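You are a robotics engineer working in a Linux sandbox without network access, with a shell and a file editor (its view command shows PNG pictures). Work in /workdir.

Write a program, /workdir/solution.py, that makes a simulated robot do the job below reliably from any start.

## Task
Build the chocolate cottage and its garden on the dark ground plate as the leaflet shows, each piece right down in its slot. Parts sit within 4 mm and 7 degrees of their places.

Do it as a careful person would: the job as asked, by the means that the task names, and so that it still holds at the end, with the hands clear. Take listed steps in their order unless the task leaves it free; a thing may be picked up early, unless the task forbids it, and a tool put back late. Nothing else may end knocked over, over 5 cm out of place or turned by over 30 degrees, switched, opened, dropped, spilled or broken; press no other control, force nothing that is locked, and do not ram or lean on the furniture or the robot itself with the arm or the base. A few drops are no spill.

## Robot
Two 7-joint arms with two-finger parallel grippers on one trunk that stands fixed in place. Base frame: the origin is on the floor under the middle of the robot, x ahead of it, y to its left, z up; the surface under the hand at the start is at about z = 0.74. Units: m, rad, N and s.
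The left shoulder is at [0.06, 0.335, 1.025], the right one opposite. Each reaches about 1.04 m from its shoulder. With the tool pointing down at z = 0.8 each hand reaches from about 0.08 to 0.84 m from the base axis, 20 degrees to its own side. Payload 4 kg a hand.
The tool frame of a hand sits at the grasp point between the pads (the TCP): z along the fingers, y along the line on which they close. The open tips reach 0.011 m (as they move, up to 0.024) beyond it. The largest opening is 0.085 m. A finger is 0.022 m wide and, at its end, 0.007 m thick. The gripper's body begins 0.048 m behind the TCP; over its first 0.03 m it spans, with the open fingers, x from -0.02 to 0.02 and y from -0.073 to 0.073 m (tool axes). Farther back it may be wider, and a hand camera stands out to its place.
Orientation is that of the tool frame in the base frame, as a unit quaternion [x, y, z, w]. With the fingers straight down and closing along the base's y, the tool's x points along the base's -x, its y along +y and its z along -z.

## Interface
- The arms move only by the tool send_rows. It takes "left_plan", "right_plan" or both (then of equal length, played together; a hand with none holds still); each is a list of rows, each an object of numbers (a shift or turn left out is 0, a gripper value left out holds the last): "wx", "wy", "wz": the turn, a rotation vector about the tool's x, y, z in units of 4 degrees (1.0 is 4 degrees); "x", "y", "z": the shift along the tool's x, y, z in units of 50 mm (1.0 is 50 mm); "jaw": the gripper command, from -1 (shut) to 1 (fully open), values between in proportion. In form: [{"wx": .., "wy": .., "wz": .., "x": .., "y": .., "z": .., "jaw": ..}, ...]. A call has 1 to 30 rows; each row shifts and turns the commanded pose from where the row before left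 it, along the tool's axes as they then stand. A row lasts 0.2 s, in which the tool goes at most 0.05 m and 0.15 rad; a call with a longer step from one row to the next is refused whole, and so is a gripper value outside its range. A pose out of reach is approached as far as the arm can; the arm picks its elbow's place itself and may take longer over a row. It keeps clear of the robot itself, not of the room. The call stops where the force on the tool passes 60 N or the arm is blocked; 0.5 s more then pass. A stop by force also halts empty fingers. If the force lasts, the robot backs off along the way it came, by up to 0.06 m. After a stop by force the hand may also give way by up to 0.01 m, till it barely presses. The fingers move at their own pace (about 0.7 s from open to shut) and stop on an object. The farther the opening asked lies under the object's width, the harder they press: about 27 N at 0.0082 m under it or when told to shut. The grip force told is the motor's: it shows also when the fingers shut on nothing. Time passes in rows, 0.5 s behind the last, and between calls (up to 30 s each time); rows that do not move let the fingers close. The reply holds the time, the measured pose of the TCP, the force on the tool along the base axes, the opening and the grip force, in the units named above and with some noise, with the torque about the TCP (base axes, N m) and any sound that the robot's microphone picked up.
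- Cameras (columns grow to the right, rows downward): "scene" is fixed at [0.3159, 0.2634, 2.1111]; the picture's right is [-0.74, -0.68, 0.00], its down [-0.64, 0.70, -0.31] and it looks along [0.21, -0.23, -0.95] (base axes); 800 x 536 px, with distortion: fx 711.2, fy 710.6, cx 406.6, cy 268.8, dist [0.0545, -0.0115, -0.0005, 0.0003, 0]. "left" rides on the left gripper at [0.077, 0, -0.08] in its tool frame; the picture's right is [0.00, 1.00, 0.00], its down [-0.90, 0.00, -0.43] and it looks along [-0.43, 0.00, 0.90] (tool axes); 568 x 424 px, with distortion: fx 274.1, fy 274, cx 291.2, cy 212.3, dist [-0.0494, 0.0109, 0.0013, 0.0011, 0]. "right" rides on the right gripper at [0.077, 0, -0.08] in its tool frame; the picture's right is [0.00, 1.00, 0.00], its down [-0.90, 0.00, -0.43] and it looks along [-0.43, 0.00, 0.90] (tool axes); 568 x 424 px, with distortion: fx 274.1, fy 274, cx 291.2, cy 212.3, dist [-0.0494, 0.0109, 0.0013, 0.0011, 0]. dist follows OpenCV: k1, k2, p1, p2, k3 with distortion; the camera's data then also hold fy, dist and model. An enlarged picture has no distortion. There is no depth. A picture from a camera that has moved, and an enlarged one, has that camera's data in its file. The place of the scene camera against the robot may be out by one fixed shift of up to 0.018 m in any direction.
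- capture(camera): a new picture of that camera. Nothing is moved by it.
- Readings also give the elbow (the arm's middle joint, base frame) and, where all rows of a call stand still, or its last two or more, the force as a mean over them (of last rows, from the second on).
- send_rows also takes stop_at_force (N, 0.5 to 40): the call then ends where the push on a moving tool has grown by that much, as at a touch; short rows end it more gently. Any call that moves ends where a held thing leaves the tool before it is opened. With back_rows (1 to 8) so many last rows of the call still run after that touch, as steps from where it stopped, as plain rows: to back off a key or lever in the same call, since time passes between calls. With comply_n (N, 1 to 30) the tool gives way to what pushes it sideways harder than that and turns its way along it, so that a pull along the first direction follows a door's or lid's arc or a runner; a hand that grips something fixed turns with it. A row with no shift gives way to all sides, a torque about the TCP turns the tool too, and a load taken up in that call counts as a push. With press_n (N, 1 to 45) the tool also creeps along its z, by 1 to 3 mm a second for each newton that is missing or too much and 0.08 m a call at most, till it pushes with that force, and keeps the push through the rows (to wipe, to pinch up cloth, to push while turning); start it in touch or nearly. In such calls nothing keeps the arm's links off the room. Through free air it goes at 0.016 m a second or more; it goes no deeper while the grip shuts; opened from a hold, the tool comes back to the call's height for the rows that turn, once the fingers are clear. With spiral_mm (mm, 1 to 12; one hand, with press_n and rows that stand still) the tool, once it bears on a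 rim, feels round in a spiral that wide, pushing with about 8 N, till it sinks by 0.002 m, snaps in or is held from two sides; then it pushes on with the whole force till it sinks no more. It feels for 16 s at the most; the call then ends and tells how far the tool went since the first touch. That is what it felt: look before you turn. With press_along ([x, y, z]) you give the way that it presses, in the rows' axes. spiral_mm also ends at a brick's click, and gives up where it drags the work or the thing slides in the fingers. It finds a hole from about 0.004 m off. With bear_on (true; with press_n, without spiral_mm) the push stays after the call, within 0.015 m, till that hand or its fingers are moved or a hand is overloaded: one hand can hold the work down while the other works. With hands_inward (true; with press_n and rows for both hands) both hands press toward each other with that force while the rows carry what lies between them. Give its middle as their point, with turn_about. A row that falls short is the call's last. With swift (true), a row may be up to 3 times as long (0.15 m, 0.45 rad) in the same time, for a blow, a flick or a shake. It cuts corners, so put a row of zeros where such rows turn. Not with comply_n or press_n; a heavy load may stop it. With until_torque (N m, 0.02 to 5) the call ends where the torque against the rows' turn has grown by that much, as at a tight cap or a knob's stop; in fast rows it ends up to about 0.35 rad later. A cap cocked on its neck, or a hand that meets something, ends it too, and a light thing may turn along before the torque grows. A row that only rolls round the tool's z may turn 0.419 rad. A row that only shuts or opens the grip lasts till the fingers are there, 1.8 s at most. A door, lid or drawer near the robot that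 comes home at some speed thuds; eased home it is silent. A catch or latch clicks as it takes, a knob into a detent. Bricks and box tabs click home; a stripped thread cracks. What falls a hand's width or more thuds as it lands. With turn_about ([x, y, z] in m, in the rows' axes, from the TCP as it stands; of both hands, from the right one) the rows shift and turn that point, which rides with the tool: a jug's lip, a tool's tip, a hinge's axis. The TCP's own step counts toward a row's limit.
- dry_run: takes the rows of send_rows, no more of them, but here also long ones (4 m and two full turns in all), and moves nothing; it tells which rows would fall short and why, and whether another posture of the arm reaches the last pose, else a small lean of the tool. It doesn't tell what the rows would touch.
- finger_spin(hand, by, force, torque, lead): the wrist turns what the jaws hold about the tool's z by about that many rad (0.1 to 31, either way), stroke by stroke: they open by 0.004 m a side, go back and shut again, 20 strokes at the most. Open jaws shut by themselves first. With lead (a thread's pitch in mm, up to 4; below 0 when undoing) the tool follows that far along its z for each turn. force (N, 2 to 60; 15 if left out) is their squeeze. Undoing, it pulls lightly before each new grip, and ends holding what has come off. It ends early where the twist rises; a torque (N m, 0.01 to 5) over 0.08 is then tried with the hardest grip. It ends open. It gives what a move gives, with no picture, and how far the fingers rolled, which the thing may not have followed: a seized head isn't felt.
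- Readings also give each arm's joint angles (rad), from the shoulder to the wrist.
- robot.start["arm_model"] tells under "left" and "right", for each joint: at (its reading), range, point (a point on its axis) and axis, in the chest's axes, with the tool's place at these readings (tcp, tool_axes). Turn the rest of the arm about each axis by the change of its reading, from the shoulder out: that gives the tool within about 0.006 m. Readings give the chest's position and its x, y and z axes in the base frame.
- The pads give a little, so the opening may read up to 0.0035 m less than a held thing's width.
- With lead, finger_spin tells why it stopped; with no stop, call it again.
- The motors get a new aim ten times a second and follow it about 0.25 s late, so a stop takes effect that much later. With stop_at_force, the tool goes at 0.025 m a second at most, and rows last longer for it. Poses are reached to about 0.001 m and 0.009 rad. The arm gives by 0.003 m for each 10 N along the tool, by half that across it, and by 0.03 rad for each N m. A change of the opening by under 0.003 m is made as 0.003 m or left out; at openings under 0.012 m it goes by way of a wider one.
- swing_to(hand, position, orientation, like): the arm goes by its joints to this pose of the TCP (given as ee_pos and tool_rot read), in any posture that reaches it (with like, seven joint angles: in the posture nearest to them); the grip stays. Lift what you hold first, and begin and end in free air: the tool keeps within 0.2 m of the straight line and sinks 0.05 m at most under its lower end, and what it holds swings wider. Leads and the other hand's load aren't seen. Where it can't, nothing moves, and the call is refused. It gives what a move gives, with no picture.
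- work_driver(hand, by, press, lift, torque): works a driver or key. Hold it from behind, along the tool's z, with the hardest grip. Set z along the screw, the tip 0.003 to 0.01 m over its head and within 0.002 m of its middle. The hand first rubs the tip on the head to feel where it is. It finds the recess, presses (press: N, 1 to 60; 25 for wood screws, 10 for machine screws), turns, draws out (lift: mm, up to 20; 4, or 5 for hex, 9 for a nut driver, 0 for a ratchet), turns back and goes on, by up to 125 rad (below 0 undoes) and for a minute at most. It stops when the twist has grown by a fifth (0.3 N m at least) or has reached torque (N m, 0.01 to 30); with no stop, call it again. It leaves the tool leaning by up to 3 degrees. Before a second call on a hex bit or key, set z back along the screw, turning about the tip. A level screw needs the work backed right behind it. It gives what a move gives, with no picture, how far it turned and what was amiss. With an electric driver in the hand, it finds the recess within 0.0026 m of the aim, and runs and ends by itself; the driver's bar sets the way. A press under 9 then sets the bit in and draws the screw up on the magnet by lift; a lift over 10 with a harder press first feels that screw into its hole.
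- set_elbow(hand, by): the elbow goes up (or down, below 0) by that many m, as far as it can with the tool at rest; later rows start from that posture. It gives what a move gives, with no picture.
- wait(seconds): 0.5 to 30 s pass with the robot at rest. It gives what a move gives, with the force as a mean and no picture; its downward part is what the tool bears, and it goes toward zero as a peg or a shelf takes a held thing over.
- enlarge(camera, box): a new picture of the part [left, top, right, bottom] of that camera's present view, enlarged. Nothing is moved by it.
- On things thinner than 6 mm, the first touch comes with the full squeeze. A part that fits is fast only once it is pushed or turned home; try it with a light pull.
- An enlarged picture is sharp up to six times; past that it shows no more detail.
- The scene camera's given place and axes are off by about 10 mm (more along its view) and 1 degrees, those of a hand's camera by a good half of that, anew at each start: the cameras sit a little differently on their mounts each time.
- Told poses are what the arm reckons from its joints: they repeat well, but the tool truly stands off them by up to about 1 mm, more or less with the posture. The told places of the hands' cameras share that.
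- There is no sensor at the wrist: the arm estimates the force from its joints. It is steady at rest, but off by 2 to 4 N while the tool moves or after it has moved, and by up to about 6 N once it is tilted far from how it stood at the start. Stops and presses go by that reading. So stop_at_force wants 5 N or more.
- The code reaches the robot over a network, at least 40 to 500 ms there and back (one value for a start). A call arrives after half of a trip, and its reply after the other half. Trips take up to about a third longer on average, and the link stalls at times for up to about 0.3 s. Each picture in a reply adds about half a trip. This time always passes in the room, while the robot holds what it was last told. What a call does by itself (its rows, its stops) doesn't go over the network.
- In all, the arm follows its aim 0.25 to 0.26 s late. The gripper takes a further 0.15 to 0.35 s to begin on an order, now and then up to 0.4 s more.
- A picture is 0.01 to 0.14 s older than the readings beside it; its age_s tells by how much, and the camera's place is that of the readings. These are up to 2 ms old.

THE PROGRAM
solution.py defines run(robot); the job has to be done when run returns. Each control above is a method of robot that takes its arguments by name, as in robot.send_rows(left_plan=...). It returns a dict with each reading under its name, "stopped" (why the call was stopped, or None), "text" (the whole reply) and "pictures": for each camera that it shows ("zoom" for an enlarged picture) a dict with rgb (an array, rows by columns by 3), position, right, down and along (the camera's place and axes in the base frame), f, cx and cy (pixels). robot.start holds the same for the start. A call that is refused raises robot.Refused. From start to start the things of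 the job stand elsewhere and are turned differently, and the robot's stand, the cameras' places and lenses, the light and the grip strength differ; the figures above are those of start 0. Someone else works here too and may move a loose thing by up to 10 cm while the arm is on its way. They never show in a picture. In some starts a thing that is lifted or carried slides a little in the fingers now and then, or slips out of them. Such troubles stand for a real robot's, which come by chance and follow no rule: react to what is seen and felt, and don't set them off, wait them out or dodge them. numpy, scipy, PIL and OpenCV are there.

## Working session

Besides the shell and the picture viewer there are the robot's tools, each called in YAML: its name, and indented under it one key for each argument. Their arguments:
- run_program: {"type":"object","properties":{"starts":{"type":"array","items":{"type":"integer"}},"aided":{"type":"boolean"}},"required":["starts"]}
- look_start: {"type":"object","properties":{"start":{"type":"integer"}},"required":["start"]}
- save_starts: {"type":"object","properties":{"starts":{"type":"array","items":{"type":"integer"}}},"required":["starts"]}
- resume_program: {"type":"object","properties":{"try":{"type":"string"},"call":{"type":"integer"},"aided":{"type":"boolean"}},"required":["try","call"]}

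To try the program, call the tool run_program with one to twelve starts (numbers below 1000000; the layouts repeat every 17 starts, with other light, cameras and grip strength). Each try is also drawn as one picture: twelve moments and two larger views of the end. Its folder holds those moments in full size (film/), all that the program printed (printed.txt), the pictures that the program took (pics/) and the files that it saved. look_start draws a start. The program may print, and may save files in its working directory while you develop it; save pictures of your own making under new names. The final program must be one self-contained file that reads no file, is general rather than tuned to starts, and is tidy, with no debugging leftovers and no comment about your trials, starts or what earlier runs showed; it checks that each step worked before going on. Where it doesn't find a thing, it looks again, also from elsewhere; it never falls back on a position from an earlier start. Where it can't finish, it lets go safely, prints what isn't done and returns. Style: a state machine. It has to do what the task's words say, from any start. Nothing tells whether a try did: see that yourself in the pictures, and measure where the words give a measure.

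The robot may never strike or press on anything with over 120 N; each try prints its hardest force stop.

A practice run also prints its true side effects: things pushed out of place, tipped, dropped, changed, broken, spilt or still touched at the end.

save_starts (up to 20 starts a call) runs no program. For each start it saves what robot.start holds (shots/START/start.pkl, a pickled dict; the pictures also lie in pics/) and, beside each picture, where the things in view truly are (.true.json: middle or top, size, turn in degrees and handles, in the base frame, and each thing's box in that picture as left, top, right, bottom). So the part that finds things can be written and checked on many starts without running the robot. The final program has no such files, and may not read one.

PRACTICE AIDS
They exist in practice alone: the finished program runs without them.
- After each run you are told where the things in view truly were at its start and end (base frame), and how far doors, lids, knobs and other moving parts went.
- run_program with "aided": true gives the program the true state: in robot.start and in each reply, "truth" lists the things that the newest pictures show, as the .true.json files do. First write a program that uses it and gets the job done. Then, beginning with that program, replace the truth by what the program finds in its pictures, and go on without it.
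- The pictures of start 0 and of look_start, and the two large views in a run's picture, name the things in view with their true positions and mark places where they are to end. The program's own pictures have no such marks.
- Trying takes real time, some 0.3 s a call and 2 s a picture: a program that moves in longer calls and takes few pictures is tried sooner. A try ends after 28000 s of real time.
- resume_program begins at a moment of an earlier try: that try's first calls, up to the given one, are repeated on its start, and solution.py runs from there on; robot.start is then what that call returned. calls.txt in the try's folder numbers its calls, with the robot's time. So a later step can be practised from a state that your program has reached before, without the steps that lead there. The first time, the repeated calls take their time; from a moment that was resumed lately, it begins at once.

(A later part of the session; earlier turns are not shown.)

```bash
cd /workdir; cat src/a_geometry.py src/b_parts.py
```

```text
from dataclasses import dataclass
from enum import Enum, auto
from functools import cached_property, lru_cache
from itertools import product

import cv2
import numpy as np
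from scipy.ndimage import gaussian_filter, gaussian_filter1d, maximum_filter
from scipy.spatial import ConvexHull
from scipy.spatial.distance import cdist
from scipy.spatial.transform import Rotation

MM = 0.001
DEG = np.pi / 180
X, Y, Z = np.eye(3)
HANDS = ("left", "right")
OTHER = {"left": "right", "right": "left"}
SIDE = {"left": 1.0, "right": -1.0}


# ---------------------------------------------------------------- poses

def pose(rot=np.eye(3), at=(0, 0, 0)):
    T = np.eye(4)
    T[:3, :3], T[:3, 3] = rot, at
    return T


def spin(vector):
    return cv2.Rodrigues(np.asarray(vector, float))[0]


def turn(axis, degrees):
    return pose(spin(axis * degrees * DEG))


def shift(at):
    return pose(at=at)


def twist(v):
    """The pose of a shift v[:3] and a rotation vector v[3:]."""
    return pose(spin(v[3:]), v[:3])


def untwist(T):
    return np.r_[T[:3, 3], Rotation.from_matrix(T[:3, :3]).as_rotvec()]


def inv(T):
    return np.linalg.inv(T)


def apply(T, points):
    """Many points by one pose, or one point by many poses."""
    return (points @ T[:3, :3].T if T.ndim == 2 else T[:, :3, :3] @ points) + T[..., :3, 3]


def unit(v):
    return v / np.maximum(np.linalg.norm(v, axis=-1, keepdims=True), 1e-12)


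def aimed(z, near_x):
    """Axes with z along the first direction and x as near as can be to the second."""
    z = unit(z)
    y = unit(np.cross(z, near_x))
    return np.c_[np.cross(y, z), y, z]


def gap(A, B):
    """Distance and angle between two poses."""
    v = untwist(inv(A) @ B)
    return np.linalg.norm(v[:3]), np.linalg.norm(v[3:])


def blend(A, B, share):
    v = untwist(inv(A) @ B)
    return A @ twist(v * share)


def line(A, B, pace=0.04, turning=0.1):
    """Poses on the straight way from A to B, without A."""
    distance, angle = gap(A, B)
    count = int(max(distance / pace, angle / turning)) + 1
    return [blend(A, B, (k + 1) / count) for k in range(count)]


def raised(T, height):
    return shift(Z * height) @ T


# ---------------------------------------------------------------- solids

COLOURS = {
    "table": (170, 170, 170), "milk": (94, 64, 47), "dark": (62, 52, 50), "slot": (22, 17, 16),
    "gold": (163, 134, 51), "blue": (124, 167, 191), "cream": (177, 170, 149), "pink": (135, 81, 94),
    "green": (72, 102, 61), "red": (170, 55, 53), "wafer": (170, 136, 81), "black": (26, 27, 27),
    "robot": (170, 172, 175)}
COLOUR_ID = {name: i for i, name in enumerate(COLOURS)}
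PALETTE = np.array(list(COLOURS.values()), float)


class Solid:
    """A convex solid of one colour. Only an exact one lends its edges to fits; paint takes no room."""

    def __init__(self, points_mm, colour, exact=True, paint=False):
        self.points = np.array(points_mm, float) * MM
        self.colour, self.exact, self.paint = COLOUR_ID[colour], exact, paint
        self.low, self.high = self.points.min(0), self.points.max(0)
        hull = ConvexHull(self.points)
        same = np.abs(hull.equations[:, None] - hull.equations[None]).max(2) < 1e-6
        first, face = np.unique(same.argmax(1), return_inverse=True)
        self.planes = hull.equations[first]
        self.triangles, self.normals = self.points[hull.simplices], hull.equations[:, :3]
        edges = []
        for i, (corners, beside) in enumerate(zip(hull.simplices, hull.neighbors)):
            for k, j in enumerate(beside):
                if j > i and face[i] != face[j]:
                    a, b = self.points[np.delete(corners, k)]
                    edges.append([a, b, self.planes[face[i], :3], self.planes[face[j], :3]])
        self.edges = np.array(edges)

    def distance(self, points):
        return (points @ self.planes[:, :3].T + self.planes[:, 3]).max(1)

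    def skin(self, step):
        """Points spread over the surface."""
        out = []
        for a, b, c in self.triangles:
            n = int(np.ceil(max(np.linalg.norm([b - a, c - a, c - b], axis=1)) / step))
            i, j = np.nonzero(np.add.outer(np.arange(n + 1), np.arange(n + 1)) <= n)
            out.append(a + np.outer(i / n, b - a) + np.outer(j / n, c - a))
        out = np.vstack(out)
        keep = np.unique(np.round(out / (0.8 * step)), axis=0, return_index=True)[1]
        return np.vstack([self.points, out[keep]])


def box(x, y, z, colour, **kind):
    return Solid(list(product(x, y, z)), colour, **kind)


def plank(outline, half, colour, **kind):
    """An outline in x and z, reaching from -half to half in y."""
    return Solid([(x, y, z) for x, z in outline for y in (-half, half)], colour, **kind)


def lathe(profile, colour, sides=24, **kind):
    """A profile of (radius, z), turned about z."""
    angles = np.arange(sides) * 2 * np.pi / sides
    return Solid([(r * np.cos(a), r * np.sin(a), z) for r, z in profile for a in angles], colour, **kind)


def both(outline):
    return [outline, [(-x, z) for x, z in outline]]


def whole(half_outline):
    return half_outline + [(-x, z) for x, z in half_outline]


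class Shape:
    """A union of convex solids. Its holes take no room, but are not drawn."""

    def __init__(self, solids, holes=()):
        self.solids, self.holes = solids, holes
        self.bulk = [s for s in solids if not s.paint]
        self.corners = np.vstack([s.points for s in solids])
        self.low, self.high = self.corners.min(0), self.corners.max(0)
        self.middle = (self.low + self.high) / 2
        self.frame = np.array(list(product(*zip(self.low, self.high))))
        self.radius = np.linalg.norm(self.corners - self.middle, axis=1).max()
        self.edges = np.vstack([s.edges for s in solids if s.exact] or [np.zeros((0, 4, 3))])

    @cached_property
    def skin(self):
        return np.vstack([s.skin(np.clip(np.linalg.norm(s.high - s.low) / 9, 4 * MM, 14 * MM)) for s in self.bulk])

    @cached_property
    def speckle(self):
        """Points strewn over the outer surface, more densely on the telling icing, with their normals and colours."""
        rng, triangles = np.random.default_rng(0), np.vstack([s.triangles for s in self.solids])
        normals = np.vstack([s.normals for s in self.solids])
        colours = np.concatenate([[s.colour] * len(s.triangles) for s in self.solids])
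        areas = np.linalg.norm(np.cross(triangles[:, 1] - triangles[:, 0], triangles[:, 2] - triangles[:, 0]), axis=1)
        areas[colours == COLOUR_ID["cream"]] *= 3
        chosen = rng.choice(len(areas), 1200, p=areas / areas.sum())
        points = np.einsum("kc,kcx->kx", rng.dirichlet(np.ones(3), len(chosen)), triangles[chosen])
        over = points + 0.01 * MM * normals[chosen]
        outer = np.all([s.distance(over) > 0 for s in self.solids], axis=0)
        return points[outer], normals[chosen][outer], colours[chosen][outer]

    def distance(self, points, limit):
        """For each point, a lower bound of its distance from the shape (below 0 inside), up to the limit."""
        out = np.full(len(points), limit)
        for s in self.bulk:
            near = np.nonzero(((points > s.low - limit) & (points < s.high + limit)).all(1))[0]
            out[near] = np.minimum(out[near], s.distance(points[near]))
        inside = np.nonzero(out < 0)[0]
        for hole in self.holes if len(inside) else ():
            out[inside] = np.maximum(out[inside], np.minimum(-hole.distance(points[inside]), 0))
        return out

    def cast(self, origin, rays):
        """Depth, colour and normal at which each ray first meets the shape."""
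        depth = np.full(len(rays), np.inf)
        colour, normal = np.zeros(len(rays), int), np.zeros((len(rays), 3))
        to_middle = self.middle - origin
        near = np.nonzero(to_middle @ to_middle - (rays @ to_middle) ** 2 < self.radius ** 2)[0]
        for s in self.solids if len(near) else ():
            rate = rays[near] @ s.planes[:, :3].T
            rate[np.abs(rate) < 1e-12] = 1e-12
            t = -(s.planes[:, :3] @ origin + s.planes[:, 3]) / rate
            entries = np.where(rate < 0, t, -np.inf)
            enter, leave = entries.max(1), np.where(rate > 0, t, np.inf).min(1)
            hit = (enter < leave) & (enter > 0) & (enter < depth[near])
            depth[near[hit]], colour[near[hit]] = enter[hit], s.colour
            normal[near[hit]] = s.planes[entries[hit].argmax(1), :3]
        return depth, colour, normal


class Frame:
    """A pose that may ride on a parent. Once freed, a fit may shift it along and turn it about its pivot's axes."""

    def __init__(self, local, parent=None):
        self.base, self.parent = local, parent
        self.change, self.pivot, self.spread = np.zeros(6), np.eye(4), None

    @property
    def local(self):
        return self.base @ self.pivot @ twist(self.change) @ inv(self.pivot) if self.change.any() else self.base

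    @property
    def pose(self):
        return self.local if self.parent is None else self.parent.pose @ self.local

    @property
    def chain(self):
        return [self] if self.parent is None else self.parent.chain + [self]

    def put(self, T, parent=None):
        self.base, self.parent, self.change = (T if parent is None else inv(parent.pose) @ T), parent, np.zeros(6)

    def free(self, spread, pivot=np.eye(4)):
        self.base, self.change, self.pivot = twist(untwist(self.local)), np.zeros(6), pivot
        return self.allow(spread)

    def allow(self, spread):
        """How far it may be from where it was freed, in mm and degrees."""
        self.spread = np.maximum(spread, 0.001) * np.repeat([MM, DEG], 3)
        return self


class Thing(Frame):
    """A shape at a pose."""

    def __init__(self, shape, local, parent=None, kind=None):
        super().__init__(local, parent)
        self.shape, self.kind = shape, kind

    @property
    def middle(self):
        return apply(self.pose, self.shape.middle)

    @property
    def corners(self):
        return apply(self.pose, self.shape.corners)

    def loosen(self, spread):
        """Frees it along and about the base's axes through its middle."""
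        return self.free(spread, inv(self.pose) @ shift(self.middle))


def cast(things, origin, rays):
    """Depth, colour and normal at which each ray first meets one of the things."""
    depth, colour, normal = np.full(len(rays), np.inf), np.zeros(len(rays), int), np.zeros((len(rays), 3))
    for thing in things:
        T = thing.pose
        rot = T[:3, :3]
        d, c, n = thing.shape.cast((origin - T[:3, 3]) @ rot, rays @ rot)
        nearer = d < depth
        depth[nearer], colour[nearer], normal[nearer] = d[nearer], c[nearer], n[nearer] @ rot.T
    return depth, colour, normal


def distances(cloud, things, limit):
    """For each point its distance from the things, up to the limit."""
    room, (x, y, z) = np.full(len(cloud), limit), np.ascontiguousarray(cloud.T)
    for thing in things:
        T = thing.pose
        frame = apply(T, thing.shape.frame)
        low, high = frame.min(0) - limit, frame.max(0) + limit
        near = np.nonzero((z < high[2]) & (z > low[2]) & (y < high[1]) & (y > low[1]) & (x < high[0]) & (x > low[0]))[0]
        if len(near):
            room[near] = np.minimum(room[near], thing.shape.distance(apply(inv(T), cloud[near]), limit))
    return room


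def swept(points, poses):
    """The points at each of the poses."""
    poses = np.reshape(poses, (-1, 4, 4))
    return points @ poses[:, :3, :3].transpose(0, 2, 1) + poses[:, None, :3, 3]


def clearance(points, poses, things, limit):
    """For each pose of the points, their least distance from the things, up to the limit."""
    cloud = swept(points, poses)
    return distances(cloud.reshape(-1, 3), things, limit).reshape(cloud.shape[:2]).min(1)


# ---------------------------------------------------------------- the kit (mm; z up from each part's foot)

def standing(x, y, z, degrees=0):
    return shift(np.array([x, y, z]) * MM) @ turn(Z, degrees)


def paint(outline, half, colour="cream"):
    return plank(outline, half + 0.2, colour, paint=True)


def rectangle(x0, x1, z0, z1):
    return [(x0, z0), (x1, z0), (x1, z1), (x0, z1)]


def arc(radius, z, angles):
    return [(radius * np.cos(a * DEG), z + radius * np.sin(a * DEG)) for a in angles]


def foot(half_width, half, top, colour, left=None):
    """The bevelled lower end of a part, which goes into a slot."""
    left = -half_width if left is None else left
    return Solid(list(product((left, half_width), (-half, half), (BEVEL[1], top)))
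                 + list(product((left + BEVEL[0], half_width - BEVEL[0]), (BEVEL[0] - half, half - BEVEL[0]), (0,))),
                 colour)


def planks(outlines, half, colour):
    return [plank(outline, half, colour) for outline in outlines]


def gable_shape():
    eaves = both([(38, 54.3), (44.7, 48.7), (53.7, 59.4), (49.6, 62.9), (45.6, 58.1)])
    return Shape([foot(38, 4, 20, "milk"), plank(whole([(38, 20), (38, 64.4), (0, 96.3)]), 4, "milk")]
                 + planks([[(x, z) for x, z in e[:2] + e[4:]] + [(e[0][0], 64.4)] for e in eaves], 4, "milk")
                 + planks([e[1:] for e in eaves], 4, "milk") + [paint(arc(8, 71.3, range(0, 360, 15)), 4)])


def wall_shape():
    panes = [p for x in (9.8, 19.3) for z in (27, 37.7) for p in both(rectangle(x, x + 8.2, z, z + 9.3))]
    return Shape([foot(30, 4, 20, "milk"), plank(rectangle(-41, 41, 9.6, 63), 4, "milk")] + [paint(p, 4) for p in panes])


def door_shape():
    return Shape([foot(13, 3, 20, "pink"), plank([(-13, 20), (13, 20)] + arc(13, 39, range(0, 181, 15)), 3, "pink"),
                  paint(whole([(0, 33), (5, 39), (0, 45)]), 3)])


def chimney_shape():
    courses = [box((-10.2, 10.2), (-10.2, 10.2), (z, z + 1.3), "milk", paint=True) for z in range(21, 96, 12)]
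    body = box((-9.75, 9.75), (-9.75, 9.75), (0, 100.7), "dark")
    return Shape([body, lathe([(4, 99), (4, 108.5), (2.8, 111)], "dark")] + courses)


def tree_shape(slit, top):
    """A tree half with a slit from below or from above."""
    tiers = [[(27.2, 18), (14.5, 44)], [(22, 44), (9.7, 68)]]
    if slit == "below":
        solids = [foot(14, 3, 18, "green", left=3.4), foot(-3.4, 3, 18, "green", left=-14)]
        outlines = both(tiers[0] + [(3.4, 44), (3.4, 18)]) + [whole(tiers[1]), whole([(15.7, 68), (0, top)])]
    else:
        solids = [foot(14, 3, 18, "green")]
        outlines = ([whole(tiers[0])] + both(tiers[1] + [(3.4, 68), (3.4, 44)])
                    + both([(15.7, 68), (6.6, top), (4.9, top), (3.4, 68)]))
    return Shape(solids + planks(outlines, 3, "green"))


def fence_shape():
    pickets = [[(x - 4.6, 20), (x + 4.6, 20), (x + 4.6, 30.5), (x, 37), (x - 4.6, 30.5)] for x in 9.2 * np.arange(-2, 3)]
    joints = [paint(rectangle(x - 0.5, x + 0.5, 10, 30), 3, "milk") for x in 9.2 * np.arange(-1.5, 2)]
    return Shape([foot(23, 3, 20, "cream")] + planks(pickets, 3, "cream") + joints)


def roof_shape():
    """It lies on its ribs; x points to the iced edge."""
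    ribs = [Solid([(x + dx, side * y, z) for dx in (-2.7, 2.7) for side in (1, -1) for y, z in ((40.5, 10), (37, 0))], "dark")
            for x in (-13, 8)]
    return Shape([box((-28.7, 26), (-57.5, 57.5), (10, 17), "dark"), box((26, 29), (-58, 58), (10, 17.5), "cream")] + ribs)


def slot_box(x, y, width, depth, heights):
    return box((x - width / 2 - 0.25, x + width / 2 + 0.25), (y - depth / 2 - 0.25, y + depth / 2 + 0.25), heights, "slot", paint=True)


def plate_shape():
    mouths = [slot_box(*slot, (PLATE_TOP - 1, PLATE_TOP + 0.02)) for slot in PLATE_SLOTS]
    return Shape([box((-132, 132), (-102, 102), (0, 5), "gold", exact=False),
                  box((-120, 120), (-90, 90), (5, PLATE_TOP - 3), "dark", exact=False),
                  box((-120, 120), (-90, 90), (PLATE_TOP - 3, PLATE_TOP), "dark")] + mouths,
                 [slot_box(*slot, (SLOT_FLOOR, 30)) for slot in PLATE_SLOTS])


def rack_shape(half_x, half_y, stock):
    feet = [np.ptp(kind.shape.corners[kind.shape.corners[:, 2] < 4 * MM], axis=0) / MM for kind, _, _ in stock]
    return Shape([box((-half_x, half_x), (-half_y, half_y), (0, 12), "blue")],
                 [slot_box(x, y, *size[:2], (RACK_FLOOR, 30)) for (_, x, y), size in zip(stock, feet)])


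@dataclass(eq=False)
class Kind:
    """A kind of thing. A pinch is (axis, width, span along x or y, span along z) of two faces that jaws can take."""
    name: str
    shape: Shape
    pinches: tuple = ()
    turns: int = 2                  # it looks the same after 1 / turns of a turn about z
    squeezes: tuple = ()            # a soft thing is felt for in steps: the jaws are sent so many mm under its width
    rests: tuple = (90,)            # turns about x in which it rests safely on the table, the usual one first
    alike_upside_down: bool = False

    @property
    def soft(self):
        return bool(self.squeezes)

    @property
    def round(self):
        return bool(self.pinches) and self.pinches[0][2] == (0, 0)

    def resting(self, rest, heading, level):
        """Its pose on a surface of this height, with its middle over the origin."""
        T = turn(Z, heading) @ turn(X, rest)
        return shift(np.r_[-apply(T, self.shape.middle)[:2], level - apply(T, self.shape.corners)[:, 2].min()]) @ T

    def levelled(self, T):
        """A round piece may be taken as rolled so that its pinch lies level."""
        near_x = Z if self.pinches[0][0] is Y else np.cross(Z, T[:3, 2])
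        return pose(aimed(T[:3, 2], near_x + 1e-3 * T[:3, 0]), T[:3, 3]) if self.round else T

    @cached_property
    def symmetries(self):
        flips = [np.eye(4)] + [turn(X, 180)] * self.alike_upside_down
        return np.array([turn(Z, k * 360 / self.turns) @ flip for k in range(self.turns) for flip in flips])

    def nearest(self, T, like):
        """Of the poses that look the same as T, the one turned least from the other pose."""
        alike = T @ self.symmetries
        return alike[np.einsum("kij,ij->k", alike[:, :3, :3], like[:3, :3]).argmax()]

    def sits_at(self, T, place):
        """Whether a piece at this pose is right down in that place."""
        place = self.nearest(place, T)
        place = pose(aimed(place[:3, 2], T[:3, 0]), place[:3, 3]) if self.round else place
        error = apply(T, self.shape.middle) - apply(place, self.shape.middle)
        return np.linalg.norm(error) < 3 * MM and error[2] < 2 * MM and gap(place, T)[1] < 5 * DEG


BEVEL = (0.7, 3.0)
PLATE_TOP, SLOT_FLOOR, RACK_FLOOR = 17, 8, 4
PLATE_SLOTS = [(5, 68, 76, 8), (5, -24, 76, 8), (-29, 22, 8, 60), (39, 22, 8, 60), (5, -34.5, 26, 6), (77, 40, 20, 20),
               (94, -28, 14, 14), (-86, 25, 28, 6), (-86, 25, 6, 28), (-90, -74, 46, 6), (-40, -74, 46, 6), (50, -74, 46, 6)]
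ROUND = 24

PLATE = Kind("ground plate", plate_shape(), turns=1, rests=(0,))
GABLE = Kind("gable", gable_shape(), ((Y, 8, (-38, 38), (0, 96)), (X, 76, (-4, 4), (3, 48))))
WALL = Kind("side wall", wall_shape(), ((Y, 8, (-41, 41), (0, 63)), (Z, 63, (-29, 29), (-3, 3))))
DOOR = Kind("door", door_shape(), ((Y, 6, (-13, 13), (0, 52)), (X, 26, (-3, 3), (3, 39))))
CHIMNEY = Kind("chimney", chimney_shape(), ((Y, 19.5, (-9, 9), (3, 99)),), turns=4, rests=(0, 90))
ROOF = Kind("roof", roof_shape(), ((X, 57.4, (-57, 57), (10, 17)),), turns=1, rests=(0, 180))
FENCE = Kind("fence", fence_shape(), ((Y, 6, (-23, 23), (0, 37)), (X, 46, (-3, 3), (3, 30))))
LOWER_TREE = Kind("lower tree half", tree_shape("above", 87), ((Y, 6, (-27, 27), (0, 87)), (X, 28, (-3, 3), (3, 17))))
UPPER_TREE = Kind("upper tree half", tree_shape("below", 101), ((Y, 6, (-27, 27), (0, 101)), (X, 28, (-3, 3), (3, 17))))
STALK = Kind("toadstool stalk", Shape([lathe([(6, 0), (6.7, 3), (6.7, 30), (5.4, 33)], "cream")]),
             ((Y, 13.5, (0, 0), (3, 30)),), ROUND, rests=(0, 90))
POT = Kind("chimney top", Shape([lathe([(9, 0), (8, 15)], "cream"), lathe([(9, 15), (9, 18.2)], "cream"),
                                 lathe([(4.5, 18), (4.5, 18.22)], "slot", paint=True)]),
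           ((Y, 17.4, (0, 0), (0, 18)),), ROUND, (-0.2, 0.2, 0.6, 1, 1.4, 1.8), (0, 90, 180))
HAT = Kind("toadstool hat", Shape([lathe([(18, 0), (18.4, 7), (16, 13), (10, 17.5), (3, 19.2)], "red")]),
           ((Y, 36.5, (0, 0), (0, 7.5)),), ROUND, (0.4, 0.8, 1.2, 1.6, 2), (0, 180))
WAFER = Kind("wafer roll", Shape([lathe([(5.5, -55), (5.5, 55)], "wafer")]),
             ((X, 11, (0, 0), (-55, 55)),), 2, (0.8, 1.2), alike_upside_down=True)

HOUSE_STOCK = [(GABLE, -55, 25), (GABLE, -55, 75), (WALL, -55, -75), (WALL, -55, -25),
               (CHIMNEY, 65, 60), (STALK, 65, -10), (DOOR, 65, -75)]
GARDEN_STOCK = [(LOWER_TREE, -40, 50), (UPPER_TREE, 50, 50), (FENCE, -40, -50), (FENCE, -40, 0), (FENCE, 50, 0)]
RACKS = {Kind("house rack", rack_shape(120, 100, HOUSE_STOCK), turns=1, rests=(0,)): HOUSE_STOCK,
         Kind("garden rack", rack_shape(90, 75, GARDEN_STOCK), turns=1, rests=(0,)): GARDEN_STOCK}
LOOSE = [ROOF, ROOF, WAFER, HAT, POT]


@dataclass(eq=False)
class Step:
    """A piece's seat on the plate. Heights are in mm over that seat."""
    name: str
    kind: Kind
    seat: np.ndarray
    narrows: tuple = (PLATE_TOP - SLOT_FLOOR,)      # heights at which it enters a gap
    let_go: float = 0                               # height at which it is let go
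    leeway: float = 1                               # how much wider than a slot that gap is
    slants: tuple = ()                              # poses over which it enters the first gaps, instead of the seat


def leaflet_steps():
    def slot(index, degrees=0):
        return standing(*PLATE_SLOTS[index][:2], SLOT_FLOOR, degrees)

    def wall(name, index):
        """It goes between the gables one shoulder after the other, each with room to spare."""
        slants = [slot(index) @ standing(0, aside, 9.6) @ turn(X, 3.5) @ standing(0, 0, -9.6, 90) for aside in (1.5, -1.5)]
        return Step(name, WALL, slot(index, 90), (64.5, 59, 53, 9), slants=tuple(slants))

    house = standing(5, 22, SLOT_FLOOR)
    eave = standing(45.3, 0, 58.35) @ turn(Y, 40) @ standing(-28.7, 0, -10)
    return [Step("back gable", GABLE, slot(0)), Step("front gable", GABLE, slot(1)), wall("right wall", 3), wall("left wall", 2),
            Step("chimney", CHIMNEY, slot(5)), Step("door", DOOR, slot(4)),
            Step("right roof", ROOF, house @ eave, (14,), 0.6, 2),
            Step("left roof", ROOF, house @ turn(Z, 180) @ eave, (14,), 0.6, 2),
            Step("chimney top", POT, slot(5) @ standing(0, 0, 100.7), (11,), 0, 2),
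            Step("wafer roll", WAFER, house @ standing(0, 0, 101.8) @ turn(X, 90), (10,), 4, 2),
            Step("toadstool stalk", STALK, slot(6)), Step("lower tree half", LOWER_TREE, slot(7)),
            Step("toadstool hat", HAT, slot(6) @ standing(0, 0, 25.1), (8,), 0, 2),
            Step("upper tree half", UPPER_TREE, slot(8, 90), (87, 44, 9)),
            Step("middle fence", FENCE, slot(10)), Step("left fence", FENCE, slot(9)), Step("right fence", FENCE, slot(11))]


# ---------------------------------------------------------------- the hand (mm, in the tool frame)

FULL_OPENING = 85.3 * MM
WRIST_BACK = 0.3094


def tip_reach(opening):
    """How far the fingertips stand beyond the TCP at this opening."""
    return np.sqrt(0.0575 ** 2 - (opening / 2 - 0.0057) ** 2) - 0.033


def rod(a, b, radius, half, side):
    """A link of a finger between two (y, z) joints."""
    ring = [(radius * np.cos(t), radius * np.sin(t)) for t in np.arange(8) * np.pi / 4]
    return Solid([(x, side * (y + dy), z + dz) for x in (-half, half) for y, z in (a, b) for dy, dz in ring],
                 "black", exact=False)


@lru_cache(maxsize=None)
def hand_shape(opening_mm, margin=4):
    """The hand at this opening; all but the fingers is grown by the margin."""
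    w, tip, m = opening_mm / 2, tip_reach(opening_mm * MM) / MM, margin
    driver = (1 - opening_mm * MM / FULL_OPENING) * 0.8
    knuckle = (30.6 + 34 * np.cos(driver), -86 + 34 * np.sin(driver))
    pad = whole([(11, tip - 37.5), (11, tip - 2.5), (8.5, tip)])
    fingers, links = [], []
    for side in (1, -1):
        fingers += [Solid([(x, side * y, z) for x, z in pad for y in (w, w + 7)], "black", exact=False),
                    box((-8, 8), (side * (w + 7), side * (w + 13.5)), (tip - 44, tip - 5.5), "black", exact=False)]
        links += [rod((w + 7.5, tip - 45), (w + 26, tip - 51), 7.5, 14, side),
                  rod((w + 26, tip - 51), knuckle, 8 + m / 2, 14 + m / 2, side),
                  rod((w + 7.5, tip - 45), (13.2, -77.5), 7, 19.5, side)]
    palm = [(x, s * y, z) for x in (-20, 20) for s in (1, -1) for y, z in ((20, -48 + m / 2), (43, -80), (43, -100))]
    camera = [(x, y, z) for y in (-15 - 2 * m, 15 + 2 * m)
              for x, z in ((62 - m, -93 + m), (87, -82 + 2 * m), (101 + 2 * m, -105), (79, -118 - m), (35, -127), (35, -112))]
    return Shape(fingers + [Solid(camera, "black", exact=False), Solid(palm, "black", exact=False)] + links + [
        box((-55 - m, -30), (-17 - m, 17 + m), (-122, -83 + m), "black", exact=False),
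        lathe([(39 + m, -99 + m), (39 + m, -150)], "black", 12, exact=False),
        lathe([(39 + m, -150), (48 + m, -260)], "robot", 12, exact=False),
        box((30, 78 + m), (-47 - m, 47 + m), (-175, -141 + m), "robot", exact=False)])


def pad_middle(opening):
    """The place about which a held piece may turn."""
    return shift(Z * (tip_reach(opening) - 8 * MM))


def sway(shape, local, width):
    """Points, in the tool's frame, of a held piece as it is and as its weight may turn it about the pads."""
    pads = pad_middle(width)
    lever = np.hypot(*apply(inv(pads) @ local, shape.middle)[[0, 2]])
    angles = np.interp(lever, (0.01, 0.025), (12, 55)) * np.linspace(-1, 1, 5)
    points = np.vstack([shape.corners[ConvexHull(shape.corners).vertices], shape.skin[::12]])
    return swept(points, [pads @ turn(Y, angle) @ inv(pads) @ local for angle in angles]).reshape(-1, 3)


def hand_at(opening):
    return hand_shape(round(min(opening, FULL_OPENING) / MM))


@lru_cache(maxsize=None)
def limb_shape(length_mm):
    return Shape([lathe([(30, -50), (55, -20), (55, length_mm + 20), (30, length_mm + 50)], "robot", 8, exact=False)])
```

```bash
cd /workdir; cat src/c_arm.py src/e_rig.py
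```

```text
# ---------------------------------------------------------------- the arms' kinematics

class Kinematics:
    """One arm, from the model in the start reading."""

    def __init__(self, hand, start):
        model = start["arm_model"][hand]
        chest = pose(np.array(start["chest axes"]).T, start["chest position"])
        self.side = SIDE[hand]
        self.at, self.limits = np.array(model["at"]), np.array(model["range"])
        self.points, self.axes = apply(chest, np.array(model["point"])), unit(np.array(model["axis"]) @ chest[:3, :3].T)
        self.tool = chest @ pose(Rotation.from_matrix(np.array(model["tool_axes"]).T).as_matrix(), model["tcp"])
        self.shoulder = self.points[1]
        self.span = np.linalg.norm(np.diff(self.points[[1, 3, 5]], axis=0), axis=1).sum()
        self.cross = np.array([np.cross(np.eye(3), a) for a in self.axes])
        self.shunned = []
        self.resting = self.postures([pose(np.diag([-1.0, 1, -1]), (0.4, 0.4 * self.side, 1.02))])[0][1][0]

    def forward(self, q):
        """Tool poses, joint points and joint axes for a batch of postures."""
        q = np.atleast_2d(q) - self.at
        rot, offset = np.tile(np.eye(3), (len(q), 1, 1)), np.zeros((len(q), 3))
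        points, axes = [], []
        for K, point, axis, angle in zip(self.cross, self.points, self.axes, q.T[:, :, None, None]):
            points.append(rot @ point + offset)
            axes.append(rot @ axis)
            rot = rot @ (np.eye(3) + np.sin(angle) * K + (1 - np.cos(angle)) * (K @ K))
            offset = points[-1] - rot @ point
        tools = np.tile(np.eye(4), (len(q), 1, 1))
        tools[:, :3, :3], tools[:, :3, 3] = rot @ self.tool[:3, :3], rot @ self.tool[:3, 3] + offset
        return tools, np.stack(points, 1), np.stack(axes, 1)

    def spare_reach(self, tools):
        """By how much the wrist stays inside the arm's span at these tool poses."""
        wrists = tools[..., :3, 3] - WRIST_BACK * tools[..., :3, 2]
        return self.span - np.linalg.norm(wrists - self.shoulder, axis=-1)

    def solve(self, target, seeds, rounds=30):
        """The postures, one from each seed that gets there, with the tool at the target, or each at its own."""
        q = np.array(np.atleast_2d(seeds), float)
        for _ in range(rounds):
            tools, points, axes = self.forward(q)
            error = np.c_[target[..., :3, 3] - tools[:, :3, 3],
                          0.3 * Rotation.from_matrix(target[..., :3, :3] @ tools[:, :3, :3].transpose(0, 2, 1)).as_rotvec()]
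            there = np.linalg.norm(error, axis=1) < 0.5 * MM
            if there.all():
                break
            J = np.concatenate([np.cross(axes, tools[:, None, :3, 3] - points), 0.3 * axes], axis=2)
            step = (J @ np.linalg.solve(J.transpose(0, 2, 1) @ J + 1e-4 * np.eye(6), error[:, :, None]))[..., 0]
            q += step / np.maximum(1, np.abs(step).max(1, keepdims=True) / 0.5)
        return q[there]

    def strain(self, q):
        """How awkward each posture is; infinite at a joint's end, with the wrist flipped or with the elbow low."""
        q = np.atleast_2d(q)
        room = np.minimum(q - self.limits[:, 0], self.limits[:, 1] - q)
        elbow = self.forward(q)[1][:, 3] - self.shoulder
        cost = (np.maximum(0.6 - room, 0) ** 2).sum(1) * 4 + np.maximum(0.55 - q[:, 5], 0) ** 2 * 12
        cost += 4 * np.maximum(0.04 - self.side * elbow[:, 1], 0) + 3 * np.maximum(0.2 - elbow[:, 2], 0)
        cost += sum(1.2 * (np.abs(q - shunned).max(1) < 0.25) for shunned in self.shunned)
        return np.where((room.min(1) > 0.13) & (q[:, 5] > 0.15) & (elbow[:, 2] > 0.02), cost, np.inf)

    def postures(self, path):
        """Postures at the path's first pose from which the arm can follow it, the easiest first, with their strain."""
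        seeds = [(out, 0.7, swivel, 1.3, roll, 1.1, wrist) for out, swivel in ((0.3, 0), (0, -0.6), (-0.3, -1.2))
                 for roll in (-0.6, 1.2) for wrist in (-2, 0, 2)]
        found = []
        starts = (self.solve(path[0], seeds) + np.pi) % (2 * np.pi) - np.pi
        starts = starts[np.unique(np.round(starts / 0.15), axis=0, return_index=True)[1]] if len(starts) else starts
        for q in starts[np.argsort(self.strain(starts))][:6] if len(starts) else ():
            track = [q]
            for target in path[1:]:
                track += list(self.solve(target, track[-1]))
            strain = self.strain(np.array(track)).max()
            if len(track) == len(path) and np.isfinite(strain):
                found.append((strain, np.array(track)))
        return sorted(found, key=lambda entry: entry[0])

    def rest(self, wrist):
        """The posture in which the arm is out of the way, with this angle of its last joint."""
        return np.r_[self.resting[:6], np.clip(wrist, -2.4, 2.4)]

    def bones(self, q):
        """Points along the arm from the shoulder to the wrist, for a batch of postures."""
        joints = self.forward(q)[1][:, [1, 3, 5]]
        return np.vstack([(joints[:, :2] * (1 - share) + joints[:, 1:] * share).reshape(-1, 3) for share in np.linspace(0, 1, 8)])

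    def limbs(self, q):
        """Upper arm, forearm and wrist as things."""
        tools, points, _ = self.forward(q)
        joints = list(points[0, [1, 3, 5]]) + [apply(tools[0], -0.24 * Z)]
        return [Thing(limb_shape(round(np.linalg.norm(b - a) / MM, -1)), pose(aimed(b - a, X + Y + Z), a))
                for a, b in zip(joints, joints[1:])]


# ---------------------------------------------------------------- the robot

# Doubts about a held piece's known place, in the tool's axes: once it was seen there, as gripped, and after slides.
SLIPS = [(0, (0.3, 0.2, 0.3, 0.25, 0.3, 0.25), 0), (0.07, (1.3, 0.6, 1.3, 0.6, 1.3, 0.6), 0), (0.14, (3, 0.8, 3, 1, 5, 1), 0),
         *((0.21, (8, 1, 8, 2, 14, 2), degrees) for degrees in (0, 25, -25, 50, -50))]
FAINT_GRIP, GENTLE_GRIP = 0.35, 1.1     # N: a soft piece is felt at all, and is held well enough
FIRM_GRIP, GRIP_PLAY = 17, 4            # N: two such grips together do not yet dent chocolate


class Setback(Exception):
    """A step did not work out."""


class Refusal(Setback):
    """The robot refused a call."""


def camera_pose(picture):
    axes = np.c_[picture["right"], picture["down"], picture["along"]]
    return pose(Rotation.from_matrix(axes).as_matrix(), picture["position"])


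class Rig:
    """The robot with its latest readings."""

    def __init__(self, robot):
        self.robot, self.reading = robot, robot.start

    def call(self, control, **arguments):
        try:
            reply = getattr(self.robot, control)(**arguments)
        except self.robot.Refused as refusal:
            raise Refusal(f"{control} was refused: {refusal}")
        if "left_ee_pos" in reply:
            self.reading = reply
        return reply


class Arm:
    """One arm with its hand, its camera and what it holds."""

    def __init__(self, rig, hand):
        self.rig, self.hand, self.side = rig, hand, SIDE[hand]
        self.model = Kinematics(hand, rig.reading)
        first = rig.reading["pictures"][hand]
        self.lens = first["f"], np.array([first["cx"], first["cy"]]), np.array(first["rgb"].shape[1::-1])
        self.nominal = inv(pose(self.model.tool[:3, :3], self.read("ee_pos"))) @ camera_pose(first)
        self.mount, self.station = Frame(self.nominal), Frame(self.tool)
        self.load, self.width, self.slips, self.asked = None, 0, SLIPS, FULL_OPENING
        self.way_out, self.squeeze = None, 4 * MM

    def read(self, name):
        return np.array(self.rig.reading[f"{self.hand}_{name}"], float)

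    @property
    def tool(self):
        return pose(Rotation.from_quat(self.read("tool_rot")).as_matrix(), self.read("ee_pos"))

    @property
    def opening(self):
        return float(self.read("opening"))

    @property
    def joints(self):
        return self.read("joint angles")

    @property
    def body(self):
        """The hand, the limbs and the load as things."""
        return [Thing(hand_at(self.opening), self.tool)] + self.model.limbs(self.joints) + [self.load] * bool(self.load)

    @property
    def outline(self):
        """Points of the hand and its load, in the tool's frame."""
        hand = hand_at(self.opening)
        load = [apply(self.load.local, self.load.shape.skin[::2])] if self.load else []
        return np.vstack([hand.corners, hand.skin[::4]] + load)

    @property
    def envelope(self):
        """The outline, with the load also as it may come to hang."""
        return np.vstack([self.outline] + ([sway(self.load.shape, self.load.local, self.width)] if self.load else []))

    def forearm_at(self, tool):
        """About where the forearm and the wrist would be with the tool at a pose near this one."""
        return [Thing(limb.shape, tool @ inv(self.tool) @ limb.pose) for limb in self.model.limbs(self.joints)[1:]]

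    def stand_at(self, tool):
        self.station = Frame(tool)
        if self.load:
            self.load.parent = self.station

    def told(self, tool):
        """The pose to ask for, so that the tool comes to this one as the last fit has it."""
        return self.tool @ inv(self.station.local) @ tool

    def move(self, control, **arguments):
        """Gives the reason if the robot stopped short."""
        stopped = self.rig.call(control, **arguments)["stopped"]
        self.stand_at(self.tool)
        if self.load and not self.load.kind.soft and not self.holds(self.load.kind):
            raise Setback(f"the {self.load.kind.name} slipped out of the {self.hand} hand")
        return stopped

    def follow(self, poses, **options):
        rows = []
        for A, B in zip([self.tool] + poses, poses):
            step = untwist(inv(A) @ B) / np.repeat([0.05, 4 * DEG], 3)
            rows.append(dict(zip(("x", "y", "z", "wx", "wy", "wz"), map(float, step))))
        for first in range(0, len(rows), 30):
            stopped = self.move("send_rows", **{self.hand + "_plan": rows[first:first + 30]}, **options)
            if stopped:
                return stopped
        return None

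    def go(self, *targets, pace=0.03, **options):
        """Goes straight through the targets, where nothing should be in the way."""
        legs = [line(A, B, pace) for A, B in zip((self.tool,) + targets, targets) if not np.allclose(A, B)]
        stopped = self.follow(sum(legs, []), **options)
        if stopped:
            raise Setback(f"the {self.hand} arm was stopped: {stopped}")

    def settle(self, target, within=0.7 * MM, tries=2):
        for _ in range(tries):
            distance, angle = gap(self.tool, target)
            if distance > within or angle > 0.6 * DEG:
                self.go(blend(self.tool, target, 0.8), pace=4 * MM)

    def withdraw(self):
        """Leaves a narrow place by its way out: an empty hand steps back by so much, then it rises to such a height."""
        if self.way_out:
            back, top = self.way_out
            self.way_out = 0, top
            off = self.tool @ shift(-Z * (0 if self.load else back))
            rise = max(top - off[2, 3], 0)
            self.go(off, raised(off, min(rise, 0.02)), pace=6 * MM)
            if rise > 0.02:
                self.go(raised(off, rise))
            self.way_out = None

    def swing(self, target, posture):
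        stopped = self.move("swing_to", hand=self.hand, position=target[:3, 3].tolist(), like=posture.tolist(),
                            orientation=Rotation.from_matrix(target[:3, :3]).as_quat().tolist())
        if stopped:
            raise Setback(f"the {self.hand} arm was stopped: {stopped}")

    def set_jaws(self, opening):
        opening = float(np.clip(opening, 0, FULL_OPENING))
        if opening != self.asked:
            self.asked = opening
            self.move("send_rows", **{self.hand + "_plan": [{"jaw": 2 * opening / FULL_OPENING - 1}]})

    def pressure(self):
        """The grip force, as the mean of a few readings."""
        return np.mean([self.rig.call("wait", seconds=0.5)[f"{self.hand}_gripper_force"] for _ in range(3)])

    def holds(self, kind):
        return self.pressure() > FAINT_GRIP if kind.soft else self.opening > self.asked + 0.6 * MM

    def pinch(self, kind, width):
        """Shuts the jaws on a piece, anew till the force suits it."""
        for count in range(len(kind.squeezes) or 3):
            if count:
                self.set_jaws(width + 2 * RELEASE_GAP)
            self.set_jaws(width - (kind.squeezes[count] * MM if kind.soft else self.squeeze))
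            force = self.pressure()
            if force > GENTLE_GRIP if kind.soft else abs(force - FIRM_GRIP) < GRIP_PLAY or not self.holds(kind):
                return
            if not kind.soft:
                self.squeeze = float(np.clip(self.squeeze * FIRM_GRIP / max(force, 1), 2.5 * MM, 9 * MM))

    def grip(self, piece, way):
        self.pinch(piece.kind, way.width)
        if not self.holds(piece.kind) or self.opening > way.width + 2.5 * MM:
            found = self.opening
            self.set_jaws(way.width + 2 * PICK_GAP)
            raise Setback(f"the jaws closed to {found / MM:.1f} mm on the {piece.kind.name}")
        piece.put(self.station.pose @ inv(way.grip), self.station)
        self.load, self.width, self.slips = piece, way.width, SLIPS[1:]
        self.note_grip()

    def note_grip(self):
        """Takes the load's present place as the one from which it may slide, and turn about the pads."""
        self.load.free(np.zeros(6), inv(self.load.local) @ pad_middle(self.width))

    def let_go(self, gap_):
        self.load = None
        self.set_jaws(self.width + 2 * gap_)

    def set_down(self, tool):
        """Lowers the load till it touches, about at this pose of the tool, and lets it go."""
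        piece = self.load
        self.go(raised(tool, self.tool[2, 3] - tool[2, 3]))
        self.follow(line(self.tool, raised(tool, 0.012), 4 * MM) + line(raised(tool, 0.012), raised(
            tool, -3 * MM * (not piece.kind.soft)), 2 * MM), stop_at_force=6)
        piece.put(piece.pose)
        self.let_go(PICK_GAP)

    def sight(self, tool, things, zoom=1):
        """What the camera would see with the tool at this pose."""
        return Sight(*(zoom * v for v in self.lens), Frame(tool), self.mount, things)

    def view(self, things, around=None):
        """A new picture; given points, it is enlarged as far as it still shows them."""
        sight = self.sight(self.tool, things)
        pixels = np.clip(sight.project(around)[0], 0, sight.size) if around is not None else np.array([(0, 0), sight.size])
        half = sight.size / 2 * max(0.18, (np.ptp(pixels, axis=0) / sight.size).max())
        if half[0] > 0.43 * sight.size[0]:
            picture = self.rig.call("capture", camera=self.hand)["pictures"][self.hand]
        else:
            middle = np.clip((pixels.min(0) + pixels.max(0)) / 2, half, sight.size - half)
            box_ = np.r_[middle - half, middle + half].round().tolist()
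            picture = self.rig.call("enlarge", camera=self.hand, box=box_)["pictures"]["zoom"]
        self.stand_at(camera_pose(picture) @ inv(self.nominal))
        return View(picture, self.station, self.mount, things)
```

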